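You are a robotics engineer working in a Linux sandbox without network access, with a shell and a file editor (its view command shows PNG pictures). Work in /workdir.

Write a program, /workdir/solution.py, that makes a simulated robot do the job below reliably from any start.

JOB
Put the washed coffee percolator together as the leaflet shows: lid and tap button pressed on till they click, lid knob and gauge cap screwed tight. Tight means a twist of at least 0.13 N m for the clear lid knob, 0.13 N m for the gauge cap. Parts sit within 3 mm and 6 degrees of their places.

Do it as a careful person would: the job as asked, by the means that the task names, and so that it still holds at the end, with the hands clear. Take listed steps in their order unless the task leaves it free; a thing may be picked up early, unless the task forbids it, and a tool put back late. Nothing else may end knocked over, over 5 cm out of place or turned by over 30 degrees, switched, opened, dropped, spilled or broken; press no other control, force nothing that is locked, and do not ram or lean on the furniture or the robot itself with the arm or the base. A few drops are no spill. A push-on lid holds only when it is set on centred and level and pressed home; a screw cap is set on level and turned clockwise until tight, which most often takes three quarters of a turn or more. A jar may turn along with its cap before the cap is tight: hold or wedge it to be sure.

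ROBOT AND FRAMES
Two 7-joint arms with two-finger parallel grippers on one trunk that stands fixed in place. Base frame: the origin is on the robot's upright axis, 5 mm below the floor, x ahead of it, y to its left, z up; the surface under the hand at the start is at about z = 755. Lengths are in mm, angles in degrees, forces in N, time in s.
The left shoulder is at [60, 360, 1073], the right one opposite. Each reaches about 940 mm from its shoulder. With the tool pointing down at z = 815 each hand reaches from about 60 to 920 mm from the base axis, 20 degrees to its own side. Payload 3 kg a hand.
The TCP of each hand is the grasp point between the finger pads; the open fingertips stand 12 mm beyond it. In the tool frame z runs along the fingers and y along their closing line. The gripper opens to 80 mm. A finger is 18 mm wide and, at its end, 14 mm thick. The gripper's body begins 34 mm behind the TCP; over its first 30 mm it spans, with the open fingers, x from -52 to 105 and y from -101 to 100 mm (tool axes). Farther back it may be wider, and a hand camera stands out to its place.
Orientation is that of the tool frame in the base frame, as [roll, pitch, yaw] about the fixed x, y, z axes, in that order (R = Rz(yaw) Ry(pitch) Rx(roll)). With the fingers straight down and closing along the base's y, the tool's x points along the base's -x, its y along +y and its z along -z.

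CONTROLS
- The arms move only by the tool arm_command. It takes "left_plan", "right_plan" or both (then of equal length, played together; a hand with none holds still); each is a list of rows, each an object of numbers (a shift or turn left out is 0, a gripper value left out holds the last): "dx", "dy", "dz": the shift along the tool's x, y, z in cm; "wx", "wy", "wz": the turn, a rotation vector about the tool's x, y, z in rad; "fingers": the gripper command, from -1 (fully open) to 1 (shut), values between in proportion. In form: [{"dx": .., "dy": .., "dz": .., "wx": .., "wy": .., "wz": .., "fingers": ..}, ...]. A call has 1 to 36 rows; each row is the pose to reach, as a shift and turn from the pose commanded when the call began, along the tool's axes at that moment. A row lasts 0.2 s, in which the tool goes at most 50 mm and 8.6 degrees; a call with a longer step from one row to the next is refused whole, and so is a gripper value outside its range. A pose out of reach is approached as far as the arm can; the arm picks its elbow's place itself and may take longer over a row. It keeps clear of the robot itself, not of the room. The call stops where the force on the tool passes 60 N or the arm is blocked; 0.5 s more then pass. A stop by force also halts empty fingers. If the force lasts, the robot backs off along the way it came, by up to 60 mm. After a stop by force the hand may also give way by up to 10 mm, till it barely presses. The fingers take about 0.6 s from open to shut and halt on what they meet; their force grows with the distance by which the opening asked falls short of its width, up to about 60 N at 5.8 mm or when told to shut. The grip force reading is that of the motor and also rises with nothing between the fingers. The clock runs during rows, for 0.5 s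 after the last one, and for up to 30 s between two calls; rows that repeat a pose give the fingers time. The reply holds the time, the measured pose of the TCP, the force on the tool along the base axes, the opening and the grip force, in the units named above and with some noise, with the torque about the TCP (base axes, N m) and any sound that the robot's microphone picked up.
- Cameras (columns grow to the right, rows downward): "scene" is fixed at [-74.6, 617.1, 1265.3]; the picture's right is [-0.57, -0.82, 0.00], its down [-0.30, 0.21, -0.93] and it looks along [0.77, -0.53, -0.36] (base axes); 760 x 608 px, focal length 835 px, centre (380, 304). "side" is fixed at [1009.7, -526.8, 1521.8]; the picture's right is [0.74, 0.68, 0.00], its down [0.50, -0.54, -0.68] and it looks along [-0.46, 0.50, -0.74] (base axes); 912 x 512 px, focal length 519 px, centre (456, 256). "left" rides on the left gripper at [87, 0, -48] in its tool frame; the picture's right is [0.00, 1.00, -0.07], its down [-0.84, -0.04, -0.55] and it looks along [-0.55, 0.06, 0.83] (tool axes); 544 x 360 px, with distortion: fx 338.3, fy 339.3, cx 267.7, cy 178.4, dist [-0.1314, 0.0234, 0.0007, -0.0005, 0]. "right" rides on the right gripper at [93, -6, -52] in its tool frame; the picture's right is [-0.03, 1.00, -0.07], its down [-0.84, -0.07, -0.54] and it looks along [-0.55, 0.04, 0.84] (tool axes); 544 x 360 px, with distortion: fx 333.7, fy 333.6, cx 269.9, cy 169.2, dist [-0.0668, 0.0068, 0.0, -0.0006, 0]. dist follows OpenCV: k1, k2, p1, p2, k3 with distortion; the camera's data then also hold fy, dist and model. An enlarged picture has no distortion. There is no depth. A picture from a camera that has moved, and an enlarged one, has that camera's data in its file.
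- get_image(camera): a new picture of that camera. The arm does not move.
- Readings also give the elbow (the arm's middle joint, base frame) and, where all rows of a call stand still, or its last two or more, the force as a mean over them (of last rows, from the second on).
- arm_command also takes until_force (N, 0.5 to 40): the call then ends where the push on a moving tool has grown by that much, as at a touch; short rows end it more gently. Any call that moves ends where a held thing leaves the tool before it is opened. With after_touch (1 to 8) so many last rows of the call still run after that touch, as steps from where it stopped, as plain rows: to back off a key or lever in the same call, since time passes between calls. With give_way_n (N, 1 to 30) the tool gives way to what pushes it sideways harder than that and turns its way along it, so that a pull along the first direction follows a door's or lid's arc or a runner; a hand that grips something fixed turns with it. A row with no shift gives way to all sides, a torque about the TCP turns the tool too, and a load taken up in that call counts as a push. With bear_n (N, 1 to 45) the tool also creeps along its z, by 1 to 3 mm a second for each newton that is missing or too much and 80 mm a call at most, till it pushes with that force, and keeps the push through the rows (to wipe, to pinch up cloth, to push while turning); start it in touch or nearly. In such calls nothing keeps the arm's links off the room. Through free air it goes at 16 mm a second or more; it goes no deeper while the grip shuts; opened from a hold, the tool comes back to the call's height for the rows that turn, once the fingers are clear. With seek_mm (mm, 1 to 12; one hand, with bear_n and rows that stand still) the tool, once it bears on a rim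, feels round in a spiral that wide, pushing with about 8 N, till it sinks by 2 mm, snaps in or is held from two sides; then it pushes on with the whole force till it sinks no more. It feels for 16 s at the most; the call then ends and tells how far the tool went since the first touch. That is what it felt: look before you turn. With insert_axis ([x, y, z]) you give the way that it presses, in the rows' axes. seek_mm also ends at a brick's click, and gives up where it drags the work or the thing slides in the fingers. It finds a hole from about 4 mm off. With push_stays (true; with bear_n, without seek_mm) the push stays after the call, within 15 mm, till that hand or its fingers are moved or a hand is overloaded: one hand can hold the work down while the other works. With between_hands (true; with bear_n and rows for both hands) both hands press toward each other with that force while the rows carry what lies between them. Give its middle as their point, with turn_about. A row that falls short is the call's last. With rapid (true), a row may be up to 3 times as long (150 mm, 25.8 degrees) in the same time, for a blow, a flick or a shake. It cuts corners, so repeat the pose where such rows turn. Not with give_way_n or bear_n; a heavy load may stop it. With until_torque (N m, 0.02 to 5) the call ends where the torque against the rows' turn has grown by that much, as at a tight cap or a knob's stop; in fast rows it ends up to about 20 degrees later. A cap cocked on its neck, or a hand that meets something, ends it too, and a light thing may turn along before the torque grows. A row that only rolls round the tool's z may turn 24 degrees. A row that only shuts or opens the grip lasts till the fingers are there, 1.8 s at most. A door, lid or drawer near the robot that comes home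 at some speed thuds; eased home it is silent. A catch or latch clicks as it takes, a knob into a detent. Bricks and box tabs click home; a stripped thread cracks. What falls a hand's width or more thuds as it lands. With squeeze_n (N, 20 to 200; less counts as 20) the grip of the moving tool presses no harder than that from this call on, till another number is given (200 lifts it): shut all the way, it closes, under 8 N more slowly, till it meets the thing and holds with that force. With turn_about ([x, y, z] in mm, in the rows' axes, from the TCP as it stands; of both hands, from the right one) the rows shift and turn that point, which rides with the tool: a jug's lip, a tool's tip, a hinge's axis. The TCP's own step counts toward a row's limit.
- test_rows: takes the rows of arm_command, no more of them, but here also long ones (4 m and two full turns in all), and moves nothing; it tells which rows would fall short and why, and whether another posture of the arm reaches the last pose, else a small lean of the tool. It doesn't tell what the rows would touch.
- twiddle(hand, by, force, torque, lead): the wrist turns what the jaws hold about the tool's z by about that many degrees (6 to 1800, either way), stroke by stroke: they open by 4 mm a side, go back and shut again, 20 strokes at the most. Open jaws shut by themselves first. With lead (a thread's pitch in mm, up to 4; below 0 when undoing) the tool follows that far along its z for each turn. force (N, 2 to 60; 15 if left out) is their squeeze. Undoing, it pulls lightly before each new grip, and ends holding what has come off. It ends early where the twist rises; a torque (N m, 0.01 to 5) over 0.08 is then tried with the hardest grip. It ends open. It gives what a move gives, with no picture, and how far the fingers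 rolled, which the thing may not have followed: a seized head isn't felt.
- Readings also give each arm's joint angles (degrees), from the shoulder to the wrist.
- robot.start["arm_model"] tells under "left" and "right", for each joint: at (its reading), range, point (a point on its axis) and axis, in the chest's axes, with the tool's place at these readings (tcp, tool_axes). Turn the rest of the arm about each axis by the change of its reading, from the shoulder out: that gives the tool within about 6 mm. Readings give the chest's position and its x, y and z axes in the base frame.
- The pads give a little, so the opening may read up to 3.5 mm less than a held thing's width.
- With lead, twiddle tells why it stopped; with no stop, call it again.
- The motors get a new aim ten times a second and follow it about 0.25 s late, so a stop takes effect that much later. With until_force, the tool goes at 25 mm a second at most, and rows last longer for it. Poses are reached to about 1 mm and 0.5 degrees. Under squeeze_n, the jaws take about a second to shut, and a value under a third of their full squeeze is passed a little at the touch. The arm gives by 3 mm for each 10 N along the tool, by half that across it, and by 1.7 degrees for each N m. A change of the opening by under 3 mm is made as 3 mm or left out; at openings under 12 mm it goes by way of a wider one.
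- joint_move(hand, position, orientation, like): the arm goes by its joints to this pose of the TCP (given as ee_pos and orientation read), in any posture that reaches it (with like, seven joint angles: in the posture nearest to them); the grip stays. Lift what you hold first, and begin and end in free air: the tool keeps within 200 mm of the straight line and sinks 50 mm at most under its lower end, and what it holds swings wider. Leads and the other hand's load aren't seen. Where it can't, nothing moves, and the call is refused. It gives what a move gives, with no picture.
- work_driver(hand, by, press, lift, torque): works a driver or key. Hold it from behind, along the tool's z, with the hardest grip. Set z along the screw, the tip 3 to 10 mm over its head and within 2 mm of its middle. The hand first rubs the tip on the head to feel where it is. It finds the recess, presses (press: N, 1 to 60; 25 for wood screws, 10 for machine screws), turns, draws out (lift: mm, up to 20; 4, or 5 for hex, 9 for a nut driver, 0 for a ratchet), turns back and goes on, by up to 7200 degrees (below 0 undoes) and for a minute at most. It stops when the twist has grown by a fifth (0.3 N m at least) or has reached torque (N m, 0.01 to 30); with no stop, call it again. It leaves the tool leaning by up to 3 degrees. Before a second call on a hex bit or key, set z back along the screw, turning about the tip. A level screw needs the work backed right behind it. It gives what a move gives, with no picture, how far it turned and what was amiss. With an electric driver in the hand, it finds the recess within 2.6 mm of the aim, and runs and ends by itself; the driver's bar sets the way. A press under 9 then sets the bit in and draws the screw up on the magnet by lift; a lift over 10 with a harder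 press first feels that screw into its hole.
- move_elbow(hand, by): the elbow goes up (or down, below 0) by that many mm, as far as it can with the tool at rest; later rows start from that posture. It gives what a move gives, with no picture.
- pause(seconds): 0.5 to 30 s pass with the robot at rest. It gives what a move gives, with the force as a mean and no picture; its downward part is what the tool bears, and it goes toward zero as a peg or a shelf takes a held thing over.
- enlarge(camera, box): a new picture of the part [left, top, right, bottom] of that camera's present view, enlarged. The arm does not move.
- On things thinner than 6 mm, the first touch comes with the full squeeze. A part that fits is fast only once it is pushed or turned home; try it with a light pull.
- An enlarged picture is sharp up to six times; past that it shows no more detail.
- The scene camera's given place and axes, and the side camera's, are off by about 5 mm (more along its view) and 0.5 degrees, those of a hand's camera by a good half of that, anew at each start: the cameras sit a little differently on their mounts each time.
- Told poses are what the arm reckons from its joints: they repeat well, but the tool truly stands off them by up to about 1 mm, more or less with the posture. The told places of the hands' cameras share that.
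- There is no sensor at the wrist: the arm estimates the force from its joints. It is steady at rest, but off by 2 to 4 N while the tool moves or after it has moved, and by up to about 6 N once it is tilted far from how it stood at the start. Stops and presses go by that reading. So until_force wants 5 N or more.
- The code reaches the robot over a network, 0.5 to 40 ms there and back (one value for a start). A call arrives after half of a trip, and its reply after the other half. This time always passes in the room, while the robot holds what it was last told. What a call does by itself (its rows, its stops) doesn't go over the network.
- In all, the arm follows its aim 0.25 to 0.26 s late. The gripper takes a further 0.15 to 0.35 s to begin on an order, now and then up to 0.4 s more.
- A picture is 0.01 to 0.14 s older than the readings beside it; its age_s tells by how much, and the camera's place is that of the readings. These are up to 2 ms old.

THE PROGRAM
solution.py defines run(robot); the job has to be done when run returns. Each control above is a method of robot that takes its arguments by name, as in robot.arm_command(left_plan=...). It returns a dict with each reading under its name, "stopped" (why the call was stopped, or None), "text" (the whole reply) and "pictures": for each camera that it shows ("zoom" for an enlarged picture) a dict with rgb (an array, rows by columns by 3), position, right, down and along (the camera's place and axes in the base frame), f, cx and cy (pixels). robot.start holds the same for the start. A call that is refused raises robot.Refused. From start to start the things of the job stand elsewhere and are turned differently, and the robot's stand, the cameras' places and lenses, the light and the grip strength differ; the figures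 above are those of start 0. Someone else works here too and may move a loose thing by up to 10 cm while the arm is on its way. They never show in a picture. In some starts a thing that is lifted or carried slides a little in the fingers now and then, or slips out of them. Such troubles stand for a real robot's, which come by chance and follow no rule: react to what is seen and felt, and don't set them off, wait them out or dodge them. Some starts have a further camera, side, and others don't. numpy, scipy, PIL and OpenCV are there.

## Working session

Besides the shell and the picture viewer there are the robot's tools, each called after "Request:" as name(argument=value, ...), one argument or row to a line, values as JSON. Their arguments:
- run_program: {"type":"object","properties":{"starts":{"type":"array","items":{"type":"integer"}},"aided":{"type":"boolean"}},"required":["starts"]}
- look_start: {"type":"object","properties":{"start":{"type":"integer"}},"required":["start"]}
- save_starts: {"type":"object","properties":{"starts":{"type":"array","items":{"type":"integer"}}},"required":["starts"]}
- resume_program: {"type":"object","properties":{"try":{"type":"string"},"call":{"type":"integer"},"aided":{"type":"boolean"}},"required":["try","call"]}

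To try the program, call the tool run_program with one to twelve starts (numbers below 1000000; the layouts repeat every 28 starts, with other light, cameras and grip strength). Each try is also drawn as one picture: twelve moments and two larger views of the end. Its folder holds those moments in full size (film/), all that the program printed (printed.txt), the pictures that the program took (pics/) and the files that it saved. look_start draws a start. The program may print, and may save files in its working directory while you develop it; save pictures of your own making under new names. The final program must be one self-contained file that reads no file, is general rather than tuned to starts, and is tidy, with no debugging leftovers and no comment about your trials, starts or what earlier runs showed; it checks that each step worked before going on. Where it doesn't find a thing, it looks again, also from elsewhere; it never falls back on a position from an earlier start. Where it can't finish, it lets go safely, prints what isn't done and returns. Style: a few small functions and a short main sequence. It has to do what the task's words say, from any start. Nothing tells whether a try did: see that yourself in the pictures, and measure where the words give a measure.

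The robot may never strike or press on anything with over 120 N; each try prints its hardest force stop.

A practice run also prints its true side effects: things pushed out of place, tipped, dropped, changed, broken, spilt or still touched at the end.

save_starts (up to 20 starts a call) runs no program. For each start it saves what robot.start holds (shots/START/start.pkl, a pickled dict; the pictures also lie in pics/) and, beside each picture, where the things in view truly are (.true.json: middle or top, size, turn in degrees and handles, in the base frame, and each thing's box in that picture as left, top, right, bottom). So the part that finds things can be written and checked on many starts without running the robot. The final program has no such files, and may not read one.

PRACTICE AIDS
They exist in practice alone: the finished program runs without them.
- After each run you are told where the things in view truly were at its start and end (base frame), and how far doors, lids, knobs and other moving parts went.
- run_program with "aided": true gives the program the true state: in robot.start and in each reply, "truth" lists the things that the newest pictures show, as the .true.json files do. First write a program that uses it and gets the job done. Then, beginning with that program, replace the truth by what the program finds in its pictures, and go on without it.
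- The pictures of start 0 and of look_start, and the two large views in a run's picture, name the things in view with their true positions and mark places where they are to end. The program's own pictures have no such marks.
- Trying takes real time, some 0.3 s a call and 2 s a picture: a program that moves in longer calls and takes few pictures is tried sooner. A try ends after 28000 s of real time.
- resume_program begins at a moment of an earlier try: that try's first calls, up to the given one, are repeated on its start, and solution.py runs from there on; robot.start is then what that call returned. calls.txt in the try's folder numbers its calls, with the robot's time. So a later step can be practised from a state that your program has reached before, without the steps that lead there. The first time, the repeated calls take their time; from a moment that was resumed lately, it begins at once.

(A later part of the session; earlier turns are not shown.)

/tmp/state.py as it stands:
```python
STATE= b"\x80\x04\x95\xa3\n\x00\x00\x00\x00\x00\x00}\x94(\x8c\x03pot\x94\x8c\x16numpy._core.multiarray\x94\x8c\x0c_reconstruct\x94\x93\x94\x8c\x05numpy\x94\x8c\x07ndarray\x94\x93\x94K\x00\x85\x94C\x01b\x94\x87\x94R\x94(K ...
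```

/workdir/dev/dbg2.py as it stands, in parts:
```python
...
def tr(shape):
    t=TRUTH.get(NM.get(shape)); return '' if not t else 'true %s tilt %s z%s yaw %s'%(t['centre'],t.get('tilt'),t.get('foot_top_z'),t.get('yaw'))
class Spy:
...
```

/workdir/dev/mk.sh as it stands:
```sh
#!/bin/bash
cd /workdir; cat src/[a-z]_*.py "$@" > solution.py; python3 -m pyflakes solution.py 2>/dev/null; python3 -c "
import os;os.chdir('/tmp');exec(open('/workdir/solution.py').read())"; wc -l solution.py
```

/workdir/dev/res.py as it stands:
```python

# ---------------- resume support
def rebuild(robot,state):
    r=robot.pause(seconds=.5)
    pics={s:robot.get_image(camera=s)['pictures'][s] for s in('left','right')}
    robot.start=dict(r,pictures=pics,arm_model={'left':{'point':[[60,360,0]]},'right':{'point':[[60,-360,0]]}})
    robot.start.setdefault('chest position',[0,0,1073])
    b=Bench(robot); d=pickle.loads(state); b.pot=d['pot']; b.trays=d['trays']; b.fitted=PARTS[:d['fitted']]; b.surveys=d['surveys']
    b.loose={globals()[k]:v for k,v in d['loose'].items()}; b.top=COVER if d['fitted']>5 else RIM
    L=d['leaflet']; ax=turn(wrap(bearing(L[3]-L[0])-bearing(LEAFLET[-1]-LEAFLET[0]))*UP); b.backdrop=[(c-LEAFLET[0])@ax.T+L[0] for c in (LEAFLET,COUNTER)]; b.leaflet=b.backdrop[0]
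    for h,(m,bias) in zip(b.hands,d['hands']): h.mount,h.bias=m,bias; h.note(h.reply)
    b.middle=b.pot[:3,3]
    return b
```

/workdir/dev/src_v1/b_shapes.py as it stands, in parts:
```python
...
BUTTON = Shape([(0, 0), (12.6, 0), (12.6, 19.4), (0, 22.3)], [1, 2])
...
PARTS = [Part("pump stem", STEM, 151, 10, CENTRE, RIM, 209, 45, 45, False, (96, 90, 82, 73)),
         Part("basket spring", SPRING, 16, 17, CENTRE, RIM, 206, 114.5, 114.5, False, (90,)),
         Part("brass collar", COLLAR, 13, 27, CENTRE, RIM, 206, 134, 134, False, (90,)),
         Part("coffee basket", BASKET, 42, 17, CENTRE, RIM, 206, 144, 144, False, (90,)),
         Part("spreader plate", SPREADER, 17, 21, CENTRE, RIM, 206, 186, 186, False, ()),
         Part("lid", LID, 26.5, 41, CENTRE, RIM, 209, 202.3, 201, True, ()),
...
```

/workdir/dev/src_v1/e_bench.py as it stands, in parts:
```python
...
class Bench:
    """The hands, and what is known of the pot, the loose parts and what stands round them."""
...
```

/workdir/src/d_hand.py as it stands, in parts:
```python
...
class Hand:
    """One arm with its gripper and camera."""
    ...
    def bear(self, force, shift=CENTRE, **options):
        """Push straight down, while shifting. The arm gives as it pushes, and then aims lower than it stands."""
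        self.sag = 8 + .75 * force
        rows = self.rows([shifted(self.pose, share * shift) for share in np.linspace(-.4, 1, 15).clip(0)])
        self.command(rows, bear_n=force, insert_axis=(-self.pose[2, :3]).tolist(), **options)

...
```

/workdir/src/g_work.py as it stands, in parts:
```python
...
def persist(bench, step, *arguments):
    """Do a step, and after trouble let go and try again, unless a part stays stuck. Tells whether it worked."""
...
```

```bash
cd /workdir && grep -l "hand): the held thing left" runs/*/log.txt | while read f; do echo $f $(grep -c "bear_n.*the held thing left" $f); done | awk '$2>0'; echo; grep -c "bear_n': 45" runs/0[5-7]*/log.txt | awk -F: '{s+=$2} END{print s}'; cat dev/fv.py | head -30
```

```text
runs/033_start10/log.txt 1
runs/037_start4/log.txt 1
runs/048_start5/log.txt 1
runs/051_start41/log.txt 1
runs/051_start6/log.txt 1
runs/054_start162/log.txt 1
runs/061_start132/log.txt 1
runs/071_start174/log.txt 4

91
"""fv.py RUN n [n...] -> /tmp/fv.png : draw logged fits"""
import sys,pickle,glob
exec(''.join(open(f).read() for f in sorted(glob.glob('/workdir/src/[a-z]_*.py'))))
np.set_printoptions(precision=2, suppress=True, linewidth=200)
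class H: mount=np.eye(4); bias=np.zeros(3)
def unpack(d):
    g=inv(d['camera']); v=View(dict(rgb=cv2.imdecode(d['rgb'],1),f=d['f'],cx=d['centre'][0]+.5,cy=d['centre'][1]+.5,position=g[:3,3],right=g[:3,0],down=g[:3,1],along=g[:3,2]),H)
    v.open=cv2.imdecode(d['open'],0); v.side=d['side']; return v
def fits(run):
    f=open('/workdir/runs/%s/fits.pkl'%run,'rb')
    while True:
        try: yield pickle.load(f)
        except Exception: return
def draw(v,shape,pose,size=500,crop=True,dots=True):
    p=v.camera@pose; px=v.trace(v.outline(shape,p,7),p)[0]
    c=(px.max(0)+px.min(0))/2; h=(px.max(0)-px.min(0)).max()*.62+10
    if not crop or h>v.size[0]/2: c=v.size/2; h=v.size[0]/2
    k=size/2/h; M=np.array([[k,0,size/2-k*c[0]],[0,k,size*.4-k*c[1]]])
    im=cv2.warpAffine(v.rgb,M,(size,int(size*.8)),flags=cv2.INTER_CUBIC)
    if dots:
        for q in px: cv2.circle(im,tuple(np.int32((M@[*q,1])*16)),14,(255,0,0),-1,cv2.LINE_AA,4)
    return im
def sheet(ims,cols,out='/tmp/fv.png'):
    while len(ims)%cols: ims.append(ims[0]*0)
    cv2.imwrite(out,np.vstack([np.hstack(ims[i:i+cols]) for i in range(0,len(ims),cols)])[...,::-1])
if __name__=='__main__':
    ims=[]; jobs=[]
    for a in sys.argv[1:]:
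        if '_' in a: jobs.append((a,[]))
        else: jobs[-1][1].append(a)
```

```bash
cd /workdir && for f in 033_start10 037_start4 048_start5 051_start41 051_start6 054_start162 061_start132; do echo $f; grep -B2 "bear_n.*the held thing left" runs/$f/log.txt | cut -c1-260; done; echo; awk '/== tap button/{f=1} f' runs/071_start62/log.txt | grep  "bear_n\|squeeze\|  pot" | cut -c1-200; sed -n 705,716p runs/071_start174/calls.txt | cut -c1-200; cat dev/rs.sh
```

```text
033_start10
#626 t997    left {'until_force': 6} [733.  150.  925.6] yaw -102 F [2.0, 0.0, -0.3] Tz 0.07 w 73.8 
#627 t999    left {'squeeze_n': 45} [733.1 150.2 925.5] yaw -101 F [0.7, 0.1, -0.4] Tz 0.24 w 52.0 
#628 t1002    right {'bear_n': 45} [612.4  74.9 835.7] yaw -5 F [1.3, -3.6, 5.9] Tz -0.08 w 23.5 ['heard: snap', 'stopped in row 13 (left hand): the held thing left the tool; the commanded pose is now the measured one']
037_start4
#626 t1028    left {'until_force': 6} [519.6  21.9 926.6] yaw -104 F [-1.4, -1.3, 3.7] Tz 0.06 w 74.0 
#630 t1033    left {'squeeze_n': 45} [520.8  22.2 927.5] yaw -104 F [-1.8, -1.3, 1.1] Tz 0.07 w 53.4 
#631 t1035    right {'bear_n': 45} [390.2 -50.6 833.2] yaw -23 F [0.7, 0.9, 3.1] Tz -0.03 w 23.6 ['heard: snap', 'stopped in row 7 (left hand): the held thing left the tool; the commanded pose is now the measured one']
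048_start5
#657 t998    left {'squeeze_n': 45} [621.7 102.1 918.7] yaw -97 F [-0.2, 1.6, 2.1] Tz 0.43 w 53.5 
#657 t998   swung left [123.6, -84.8, -99.9, 115.7, -44.3, 43.6, -62.2]
#658 t1001    right {'bear_n': 45} [500.6  19.6 824.6] yaw -16 F [3.6, 1.6, 2.4] Tz -0.02 w 24.1 ['heard: snap', 'stopped in row 11 (left hand): the held thing left the tool; the commanded pose is now the measured one']
051_start41
#661 t1040    left {'until_force': 6} [778.2 185.3 935.2] yaw -96 F [1.4, 1.8, -0.8] Tz -0.06 w 74.1 
#665 t1046    left {'squeeze_n': 45} [777.7 185.6 935.1] yaw -95 F [1.8, 1.4, 0.2] Tz -0.13 w 54.0 
#666 t1048    right {'bear_n': 45} [662.7  94.6 839.3] yaw 2 F [2.0, 0.8, 2.8] Tz -0.17 w 24.3 ['heard: snap', 'stopped in row 10 (left hand): the held thing left the tool; the commanded pose is now the measured one']
051_start6
#740 t1162    right {'until_force': 6} [712.8 -60.9 923.6] yaw 116 F [-1.8, 1.0, 1.2] Tz -0.02 w 74.1 
#743 t1167    right {'squeeze_n': 45} [713.7 -61.  923.4] yaw 116 F [0.7, 0.5, 0.5] Tz -0.14 w 51.7 
#744 t1170    left {'bear_n': 45} [576.  -21.  816.7] yaw 20 F [0.3, 3.4, 5.0] Tz -0.2 w 24.3 ['heard: snap', 'stopped in row 13 (right hand): the held thing left the tool; the commanded pose is now the measured one']
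054_start162
#603 t1106    left {'until_force': 6} [715.1  70.  920.7] yaw -96 F [0.2, -1.9, -0.4] Tz 0.08 w 74.1 
#606 t1110    left {'squeeze_n': 45} [714.8  70.2 921.3] yaw -95 F [-2.0, -1.2, -0.3] Tz 0.43 w 53.6 
#607 t1113    right {'bear_n': 45} [599.9 -17.4 828.6] yaw -13 F [5.9, 0.3, 6.0] Tz -0.17 w 24.2 ['heard: snap', 'stopped in row 11 (left hand): the held thing left the tool; the commanded pose is now the measured one']
061_start132
#752 t1256    left {'until_force': 6} [603.4 -43.7 938.7] yaw -103 F [0.5, 1.7, 1.0] Tz 0.11 w 74.2 
#755 t1260    left {'squeeze_n': 45} [602.9 -44.2 939.3] yaw -102 F [-1.0, 1.4, -1.6] Tz 0.08 w 55.6 
#756 t1263    right {'bear_n': 45} [ 468.1 -121.8  842.1] yaw -36 F [-2.0, 0.6, 4.9] Tz -0.2 w 25.1 ['heard: snap', 'stopped in row 12 (left hand): the held thing left the tool; the commanded pose is now the measured one']

#661 t1130  pot [747.66  34.66 754.91] S 0.959 face -166.5 true [747.64  34.89] 755.0 -166.0
#673 t1154    right {'squeeze_n': 45} [ 645.6 -126.3  777.5] yaw 0 F [0.8, 1.5, -1.4] Tz 0.08 w 23.0 
#700 t1195  pot [747.74  34.76 754.91] S 0.959 face -167.0 true [747.64  34.89] 755.0 -166.0
#710 t1212    right {'squeeze_n': 45} [643.6  10.3 843.8] yaw 13 F [0.4, 1.8, -1.3] Tz 0.04 w 23.0 
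#718 t1228    left {'squeeze_n': 45} [738.9 122.2 924.2] yaw -84 F [-0.3, 2.8, -2.4] Tz 0.2 w 52.4 
#719 t1231    right {'bear_n': 45} [642.7  13.2 837.5] yaw 13 F [-16.8, -3.8, 44.7] Tz 0.05 w 23.8 
#729 t1250  pot [751.41  32.98 754.91] S 0.959 face -170.5 true [750.99  33.23] 755.0 -170.0
705 1203.1 s arm_command
706 1206.2 s arm_command
707 1209.2 s arm_command
708 1211.5 s arm_command
709 1212.6 s arm_command
710 1213.7 s arm_command
711 1214.9 s arm_command
712 1217.0 s arm_command
713 1218.8 s arm_command
714 1220.3 s arm_command
715 1223.8 s arm_command
716 1226.6 s arm_command
#!/bin/bash
# rs.sh statefile [script]: build a solution that resumes with that state
cd /workdir; python3 -c "print('STATE=',repr(open('$1','rb').read()))" > /tmp/state.py
cat > /tmp/cont.py <<'F'
def run(robot):
    b=rebuild(Spy(robot),STATE); print(all(persist(b,mount,p) for p in PARTS[len(b.fitted):])); b.park()
F
dev/mk.sh dev/dbg2.py dev/res.py /tmp/state.py ${2:-/tmp/cont.py}
```

```bash
cd /workdir && cat dev/res.py; ls runs/071_start174/state*; cat > /tmp/t1.py <<'E'
def run(robot):
    b=rebuild(Spy(robot),STATE); L,R=b.hands
    for f in (10,20,30,37,45):
        R.bear(f); print(f,R.at,R.reply['right_force'],R.reply.get('heard'),tr(BUTTON))
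        if f in(30,45):
            im=robot.enlarge(camera='scene',box=[300,260,560,470]); cv2.imwrite('p%d.png'%f,im['pictures']['zoom']['rgb'][...,::-1]); print([t for t in im['truth'] if t['name']=='coffee percolator'])
E
dev/rs.sh runs/071_start174/state657.pkl /tmp/t1.py
```

```text
# ---------------- resume support
def rebuild(robot,state):
    r=robot.pause(seconds=.5)
    pics={s:robot.get_image(camera=s)['pictures'][s] for s in('left','right')}
    robot.start=dict(r,pictures=pics,arm_model={'left':{'point':[[60,360,0]]},'right':{'point':[[60,-360,0]]}})
    robot.start.setdefault('chest position',[0,0,1073])
    b=Bench(robot); d=pickle.loads(state); b.pot=d['pot']; b.trays=d['trays']; b.fitted=PARTS[:d['fitted']]; b.surveys=d['surveys']
    b.loose={globals()[k]:v for k,v in d['loose'].items()}; b.top=COVER if d['fitted']>5 else RIM
    L=d['leaflet']; ax=turn(wrap(bearing(L[3]-L[0])-bearing(LEAFLET[-1]-LEAFLET[0]))*UP); b.backdrop=[(c-LEAFLET[0])@ax.T+L[0] for c in (LEAFLET,COUNTER)]; b.leaflet=b.backdrop[0]
    for h,(m,bias) in zip(b.hands,d['hands']): h.mount,h.bias=m,bias; h.note(h.reply)
    b.middle=b.pot[:3,3]
    return b
runs/071_start174/state151.pkl
runs/071_start174/state198.pkl
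runs/071_start174/state246.pkl
runs/071_start174/state279.pkl
runs/071_start174/state30.pkl
runs/071_start174/state311.pkl
runs/071_start174/state370.pkl
runs/071_start174/state475.pkl
runs/071_start174/state503.pkl
runs/071_start174/state657.pkl
runs/071_start174/state71.pkl
runs/071_start174/state723.pkl
runs/071_start174/state760.pkl
runs/071_start174/state800.pkl
runs/071_start174/state842.pkl
1585 solution.py
```

Request:
resume_program(
  try="071_start174",
  call=704,
  aided=true,
)

```text
start 174: the program ran to its end; ended at 1242 s after 10 calls; force stops 0; side effects: perk base is still touched; perk lid is still touched; picture: runs/072_start174/film.png
truly, at the start (base frame, mm): coffee percolator middle [723.0, 96.0, 855.0], turned -69.0 degrees; pump stem middle [719.0, 400.0, 775.0], turned 128.0 degrees; basket spring middle [807.0, 254.0, 768.0], turned 84.0 degrees; brass collar middle [603.0, 291.0, 764.0], turned 93.0 degrees; coffee basket middle [686.0, 287.0, 780.0], turned -83.0 degrees; spreader plate middle [725.0, 424.0, 771.0], turned 17.0 degrees; gauge tube middle [720.0, -219.0, 822.0], turned 3.0 degrees; percolator lid middle [827.0, -161.0, 775.0], turned -3.0 degrees; clear lid knob middle [728.0, -100.0, 773.0], turned -19.0 degrees; gauge cap middle [655.0, -212.0, 772.0], turned -58.0 degrees; tap button middle [645.0, -127.0, 770.0], turned -169.0 degrees; green parts tray middle [689.0, 341.0, 761.0], turned -83.0 degrees; green parts tray middle [776.0, -166.0, 766.0], turned -86.0 degrees; coffee percolator leaflet middle [966.0, 122.0, 1041.0], turned -83.0 degrees
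truly, at the end (base frame, mm): coffee percolator middle [741.0, 37.0, 860.0], turned -60.0 degrees; pump stem middle [725.0, 37.0, 876.0], turned -25.0 degrees; basket spring middle [725.0, 37.0, 874.0], turned 102.0 degrees; brass collar middle [604.0, 292.0, 764.0], turned 93.0 degrees; coffee basket middle [687.0, 288.0, 780.0], turned -83.0 degrees; spreader plate middle [724.0, 420.0, 768.0], turned 16.0 degrees; gauge tube middle [720.0, -219.0, 822.0], turned 3.0 degrees; percolator lid middle [637.0, -10.0, 793.0], turned 37.0 degrees; clear lid knob middle [738.0, 47.0, 812.0], turned -4.0 degrees; gauge cap middle [660.0, -236.0, 772.0], turned 11.0 degrees; tap button middle [645.0, -127.0, 770.0], turned -168.0 degrees; green parts tray middle [776.0, -166.0, 766.0], turned -86.0 degrees; green parts tray middle [689.0, 341.0, 761.0], turned -83.0 degrees; coffee percolator leaflet middle [966.0, 122.0, 1041.0], turned -83.0 degrees
truly, parts that move: mash mill crank turns from 0 (shut) to 360 (open) degrees: -0 at the start, -0 to -0 on the way, -0 at the end; cheese grater crank turns from 0 (shut) to 360 (open) degrees: -0 at the start, -0 to -0 on the way, -0 at the end
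10 [665.72  -5.71 848.36] [-2.7, -2.0, 9.6] None true [645.0, -127.0, 770.0] tilt 0 z[759.0, 781.0] yaw -169.0
20 [665.52  -4.61 846.86] [-3.2, -3.9, 19.9] None true [645.0, -127.0, 770.0] tilt 0 z[759.0, 781.0] yaw -169.0
30 [665.92  -4.31 844.36] [-7.3, -6.3, 29.9] None true [645.0, -127.0, 770.0] tilt 0 z[759.0, 781.0] yaw -169.0
[{'name': 'coffee percolator', 'centre': [734.0, 28.0, 857.0], 'size': [194.0, 190.0, 200.0], 'yaw': -60.0, 'tilt': 8, 'foot_top_z': [744.0, 969.0]}]
37 [665.22  -2.01 818.86] [-4.5, -1.2, 25.0] None true [645.0, -127.0, 770.0] tilt 0 z[759.0, 781.0] yaw -169.0
45 [666.02  -0.21 815.06] [-4.8, -0.6, 44.1] None true [645.0, -127.0, 770.0] tilt 0 z[759.0, 781.0] yaw -168.0
[{'name': 'coffee percolator', 'centre': [741.0, 37.0, 860.0], 'size': [194.0, 190.0, 200.0], 'yaw': -60.0, 'tilt': 27, 'foot_top_z': [720.0, 1000.0]}]
```

```bash
cd /workdir; cat > /tmp/t1.py <<'E'
def potnow(robot,tag):
    im=robot.get_image(camera='scene'); cv2.imwrite('p_%s.png'%tag,im['pictures']['scene']['rgb'][...,::-1])
    t=TRUTH['coffee percolator']; return t['centre'],t['yaw'],t['tilt']
_bear=Hand.bear
def bear(s,force,*a,**k):
    if force==45 and s.width<30: print('call',ST['n'],'before',s.at,potnow(s.robot,'a'))
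    _bear(s,force,*a,**k)
    if force==45 and s.width<30: print({k:v for k,v in s.reply.items() if k.endswith(('_force','_ee_pos','_width','torque')) or k in('heard','stopped')},potnow(s.robot,'b')); raise SystemExit
Hand.bear=bear
def run(robot):
    b=Bench(Spy(robot))
    try:
        persist(b,size_up); persist(b,mount,PARTS[5]); persist(b,mount,PARTS[9])
    except SystemExit: pass
E
dev/mk.sh dev/dbg2.py /tmp/t1.py
```

```text
1579 solution.py
```

Request:
run_program(
  starts=[174,4],
  aided=true,
)

```text
start 174: the program ran to its end; ended at 411 s after 251 calls; force stops 0; side effects: perk button is still touched; perk base is still touched; picture: runs/073_start174/film.png
truly, at the start (base frame, mm): coffee percolator middle [723.0, 96.0, 855.0], turned -69.0 degrees; pump stem middle [719.0, 400.0, 775.0], turned 128.0 degrees; basket spring middle [807.0, 254.0, 768.0], turned 84.0 degrees; brass collar middle [603.0, 291.0, 764.0], turned 93.0 degrees; coffee basket middle [686.0, 287.0, 780.0], turned -83.0 degrees; spreader plate middle [725.0, 424.0, 771.0], turned 17.0 degrees; gauge tube middle [720.0, -219.0, 822.0], turned 3.0 degrees; percolator lid middle [827.0, -161.0, 775.0], turned -3.0 degrees; clear lid knob middle [728.0, -100.0, 773.0], turned -19.0 degrees; gauge cap middle [655.0, -212.0, 772.0], turned -58.0 degrees; tap button middle [645.0, -127.0, 770.0], turned -169.0 degrees; green parts tray middle [689.0, 341.0, 761.0], turned -83.0 degrees; green parts tray middle [776.0, -166.0, 766.0], turned -86.0 degrees; coffee percolator leaflet middle [966.0, 122.0, 1041.0], turned -83.0 degrees
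truly, at the end (base frame, mm): coffee percolator middle [732.0, 82.0, 857.0], turned -79.0 degrees; pump stem middle [719.0, 400.0, 775.0], turned 128.0 degrees; basket spring middle [807.0, 254.0, 768.0], turned 84.0 degrees; brass collar middle [603.0, 291.0, 764.0], turned 93.0 degrees; coffee basket middle [686.0, 287.0, 780.0], turned -83.0 degrees; spreader plate middle [725.0, 424.0, 771.0], turned 17.0 degrees; gauge tube middle [682.0, -182.0, 765.0], turned 56.0 degrees; percolator lid middle [741.0, 84.0, 967.0], turned 52.0 degrees; clear lid knob middle [728.0, -101.0, 773.0], turned -19.0 degrees; gauge cap middle [655.0, -212.0, 772.0], turned -58.0 degrees; tap button middle [652.0, 67.0, 829.0], turned 66.0 degrees; green parts tray middle [689.0, 341.0, 761.0], turned -83.0 degrees; coffee percolator leaflet middle [966.0, 122.0, 1041.0], turned -83.0 degrees; green parts tray middle [777.0, -166.0, 766.0], turned -86.0 degrees; mash mill crank middle [1137.0, 232.0, 1070.0], turned to -0.0 degrees (shut 0.0, open 360.0)
truly, parts that move: mash mill crank turns from 0 (shut) to 360 (open) degrees: -0 at the start, -0 to -0 on the way, -0 at the end; cheese grater crank turns from 0 (shut) to 360 (open) degrees: -0 at the start, -0 to -0 on the way, -0 at the end
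Trouble: the lid is not where it was seen
Trouble: something is in the way of the tap button
call 248 before [647.52  60.61 844.89] ([725.0, 93.0, 855.0], -68.0, 0)
{'stopped': 'stopped in row 7 (left hand): the held thing left the tool; the commanded pose is now the measured one', 'left_ee_pos': [724.5, 185.3, 924.6], 'left_force': [-1.6, 1.5, 0.0], 'left_ft_torque': [-0.16, -0.12, -0.01], 'left_gripper_width': 29.4, 'left_grasp_force': 0.0, 'right_ee_pos': [650.7, 66.2, 834.4], 'right_force': [-0.3, -1.8, 3.3], 'right_ft_torque': [0.05, -0.19, 0.01], 'right_gripper_width': 23.2, 'right_grasp_force': 39.3} ([732.0, 82.0, 857.0], -79.0, 8)

start 4: the program ran to its end; ended at 307 s after 187 calls; force stops 0; side effects: perk button is still touched; perk base is still touched; picture: runs/073_start4/film.png
truly, at the start (base frame, mm): coffee percolator middle [472.0, -65.0, 856.0], turned -90.0 degrees; pump stem middle [667.0, -329.0, 837.0], turned -154.0 degrees; basket spring middle [460.0, -243.0, 768.0], turned 110.0 degrees; brass collar middle [552.0, -381.0, 763.0], turned -80.0 degrees; coffee basket middle [550.0, -255.0, 779.0], turned 178.0 degrees; spreader plate middle [459.0, -350.0, 767.0], turned 130.0 degrees; gauge tube middle [634.0, 277.0, 823.0], turned -27.0 degrees; percolator lid middle [456.0, 229.0, 774.0], turned -135.0 degrees; clear lid knob middle [589.0, 159.0, 772.0], turned 123.0 degrees; gauge cap middle [669.0, 194.0, 771.0], turned 62.0 degrees; tap button middle [638.0, 140.0, 769.0], turned -109.0 degrees; coffee percolator leaflet middle [761.0, -59.0, 1040.0], turned -95.0 degrees; green parts tray middle [551.0, 216.0, 765.0], turned 72.0 degrees; green parts tray middle [544.0, -328.0, 760.0], turned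 79.0 degrees; mash mill crank middle [951.0, 13.0, 1068.0], turned to -0.0 degrees (shut 0.0, open 360.0); cheese bowl middle [917.0, -464.0, 912.0], turned -131.0 degrees
truly, at the end (base frame, mm): coffee percolator middle [478.0, -53.0, 858.0], turned -78.0 degrees; basket spring middle [460.0, -243.0, 768.0], turned 110.0 degrees; brass collar middle [552.0, -381.0, 763.0], turned -80.0 degrees; coffee basket middle [550.0, -255.0, 779.0], turned 178.0 degrees; spreader plate middle [459.0, -350.0, 767.0], turned 130.0 degrees; gauge tube middle [634.0, 277.0, 823.0], turned -27.0 degrees; percolator lid middle [483.0, -51.0, 973.0], turned -78.0 degrees; clear lid knob middle [589.0, 159.0, 772.0], turned 123.0 degrees; gauge cap middle [669.0, 194.0, 771.0], turned 62.0 degrees; tap button middle [397.0, -70.0, 825.0], turned -118.0 degrees; green parts tray middle [544.0, -328.0, 760.0], turned 79.0 degrees; coffee percolator leaflet middle [761.0, -59.0, 1040.0], turned -95.0 degrees; green parts tray middle [551.0, 216.0, 765.0], turned 72.0 degrees
truly, parts that move: mash mill crank turns from 0 (shut) to 360 (open) degrees: -0 at the start, -0 to -0 on the way, -0 at the end
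call 184 before [394.89 -68.8  844.13] ([479.0, -62.0, 856.0], -85.0, 0)
{'stopped': 'stopped in row 6 (right hand): the held thing left the tool; the commanded pose is now the measured one', 'left_ee_pos': [398.4, -70.0, 830.7], 'left_force': [-0.7, 0.2, 4.7], 'left_ft_torque': [-0.04, -0.01, -0.13], 'left_gripper_width': 24.0, 'left_grasp_force': 40.3, 'right_ee_pos': [522.7, -149.6, 925.9], 'right_force': [-1.1, -0.9, -2.5], 'right_ft_torque': [-0.01, -0.01, -0.21], 'right_gripper_width': 32.5, 'right_grasp_force': 0.1, 'heard': 'snap'} ([478.0, -53.0, 858.0], -78.0, 10)
```

```bash
cd /workdir && ls runs/073_start174/film; python3 -c "
import cv2,numpy as np
a=[cv2.imread('runs/073_start%s/p_%s.png'%(s,t)) for s in (174,4) for t in 'ab']
cv2.imwrite('/tmp/a.png',np.vstack([np.hstack(a[:2]),np.hstack(a[2:])]))"; grep -v "fit_lying\|check_pot" runs/073_start174/log.txt | grep "search TUBE\|search SOCK\|TROUBLE\|see_part\|plan_pick" | cut -c1-200
```

```text
00_0s.png
01_17s.png
02_36s.png
03_59s.png
04_106s.png
05_126s.png
06_180s.png
07_212s.png
08_250s.png
09_341s.png
10_401s.png
11_411s.png
#58 t62  search TUBE 0.36 [ 721. -219.  823.] tilt 0 true [720.0, -219.0, 822.0] tilt 0 z[759.0, 886.0] yaw 3.0
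#58 t62  search SOCKET 0.31 [ 726. -235.  769.] tilt 0 
#58 t62   plan_pick right risk 1.30 [ 827.75 -161.28  784.1 ] [75. 16.  0.] up [-51.   0. 232.]
#64 t100  fit see_part LID [0.7  0.06] d [-0.33 -0.39  0.24] at [ 827.4 -161.7  775. ] tilt 0.1 true [802.0, -192.0, 775.0] tilt 0 z[759.0, 791.0] yaw -5.0
#64 t100  fit see_part LID [0.7  0.07] d [-0.37 -0.48 -0.28] at [ 827.4 -161.8  775.2] tilt 0.0 true [802.0, -192.0, 775.0] tilt 0 z[759.0, 791.0] yaw -5.0
#64 t100  fit see_part LID [0.71] d [-0.36 -0.47  0.38] at [ 827.4 -161.7  775.1] tilt 0.2 true [802.0, -192.0, 775.0] tilt 0 z[759.0, 791.0] yaw -5.0
#64 t100  fit see_part LID [0.7] d [-0.42 -0.58 -0.12] at [ 827.3 -161.9  775.3] tilt 0.0 true [802.0, -192.0, 775.0] tilt 0 z[759.0, 791.0] yaw -5.0
#64 t100  fit see_part LID [0.11] d [-6.15 -2.78 -6.72] at [ 821.6 -164.1  768. ] tilt 4.6 true [802.0, -192.0, 775.0] tilt 0 z[759.0, 791.0] yaw -5.0
#64 t100  fit see_part LID [0.08] d [-2.02  3.1   0.29] at [ 825.7 -158.2  775.7] tilt 0.0 true [802.0, -192.0, 775.0] tilt 0 z[759.0, 791.0] yaw -5.0
#64 t100 !! TROUBLE the lid is not where it was seen @ ['fetch', 'pick', 'take_hold', 'see_part', 'confirm'] true [802.0, -192.0, 775.0] tilt 0 z[759.0, 791.0] yaw -5.0
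#96 t126  search TUBE 0.28 [ 720. -218.  823.] tilt 0 true [720.0, -219.0, 822.0] tilt 0 z[759.0, 886.0] yaw 3.0
#96 t126   plan_pick right risk 1.98 [ 802.83 -192.07  784.67] [-30.  16.   0.] up [  0.   0. 232.]
#102 t165  fit see_part LID [0.67 0.69] d [-1.08 -0.38  0.44] at [ 801.8 -192.4  775.7] tilt 0.5 true [802.0, -192.0, 775.0] tilt 0 z[759.0, 791.0] yaw -5.0
#102 t165  fit see_part LID [0.68 0.64] d [-1.08 -0.34  0.31] at [ 801.8 -192.4  775.8] tilt 0.0 true [802.0, -192.0, 775.0] tilt 0 z[759.0, 791.0] yaw -5.0
#134 t212  fit see_part LID [0.68 0.71] d [-0.7   0.1  -0.51] at [745.1 103.6 963.9] tilt 0.3 true [745.0, 104.0, 964.0] tilt 0 z[949.0, 980.0] yaw 61.0
#134 t212  fit see_part LID [0.67 0.7 ] d [-0.69  0.1  -0.44] at [745.1 103.6 964. ] tilt 0.0 true [745.0, 104.0, 964.0] tilt 0 z[949.0, 980.0] yaw 61.0
#155 t242   plan_pick right risk 1.49 [ 644.49 -126.91  776.87] [180.  16.   0.] up [  0.   0. 240.]
#161 t259  fit see_part BUTTON [0.81 0.74] d [ 0.62 -0.37  1.07] at [ 645.1 -127.3  771.4] tilt 1.3 true [645.0, -127.0, 770.0] tilt 0 z[759.0, 781.0] yaw -169.0
#161 t259  fit see_part BUTTON [0.81 0.7 ] d [ 0.56 -0.36  1.01] at [ 645.  -127.3  771.1] tilt 0.0 true [645.0, -127.0, 770.0] tilt 0 z[759.0, 781.0] yaw -169.0
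#164 t264 !! TROUBLE something is in the way of the tap button @ ['fetch', 'pick', 'take_hold', 'reach', 'need'] true [645.0, -127.0, 770.0] tilt 0 z[759.0, 781.0] yaw -169.0
#196 t292  search TUBE 0.06 [ 719. -229.  824.] tilt 3 true [681.0, -182.0, 765.0] tilt 90 z[759.0, 770.0] yaw 57.0
#196 t292   plan_pick right risk 2.24 [ 644.65 -126.95  784.49] [150.  23.   0.] up [  0.   0. 232.]
#202 t332  fit see_part BUTTON [0.78 0.73] d [ 0.16 -0.45  0.75] at [ 644.8 -127.4  770.7] tilt 1.4 true [645.0, -127.0, 770.0] tilt 0 z[759.0, 781.0] yaw -169.0
#202 t332  fit see_part BUTTON [0.77 0.71] d [ 0.21 -0.49  0.35] at [ 644.9 -127.4  770.5] tilt 0.0 true [645.0, -127.0, 770.0] tilt 0 z[759.0, 781.0] yaw -169.0
#234 t385  fit see_part BUTTON [0.7  0.65] d [-1.08 -1.54  0.18] at [647.4  61.  837.9] tilt 0.1 true [647.0, 62.0, 837.0] tilt 0 z[827.0, 848.0] yaw 64.0
#234 t385  fit see_part BUTTON [0.69 0.65] d [-1.06 -1.54  0.17] at [647.4  61.1 837.9] tilt 0.0 true [647.0, 62.0, 837.0] tilt 0 z[827.0, 848.0] yaw 64.0
```

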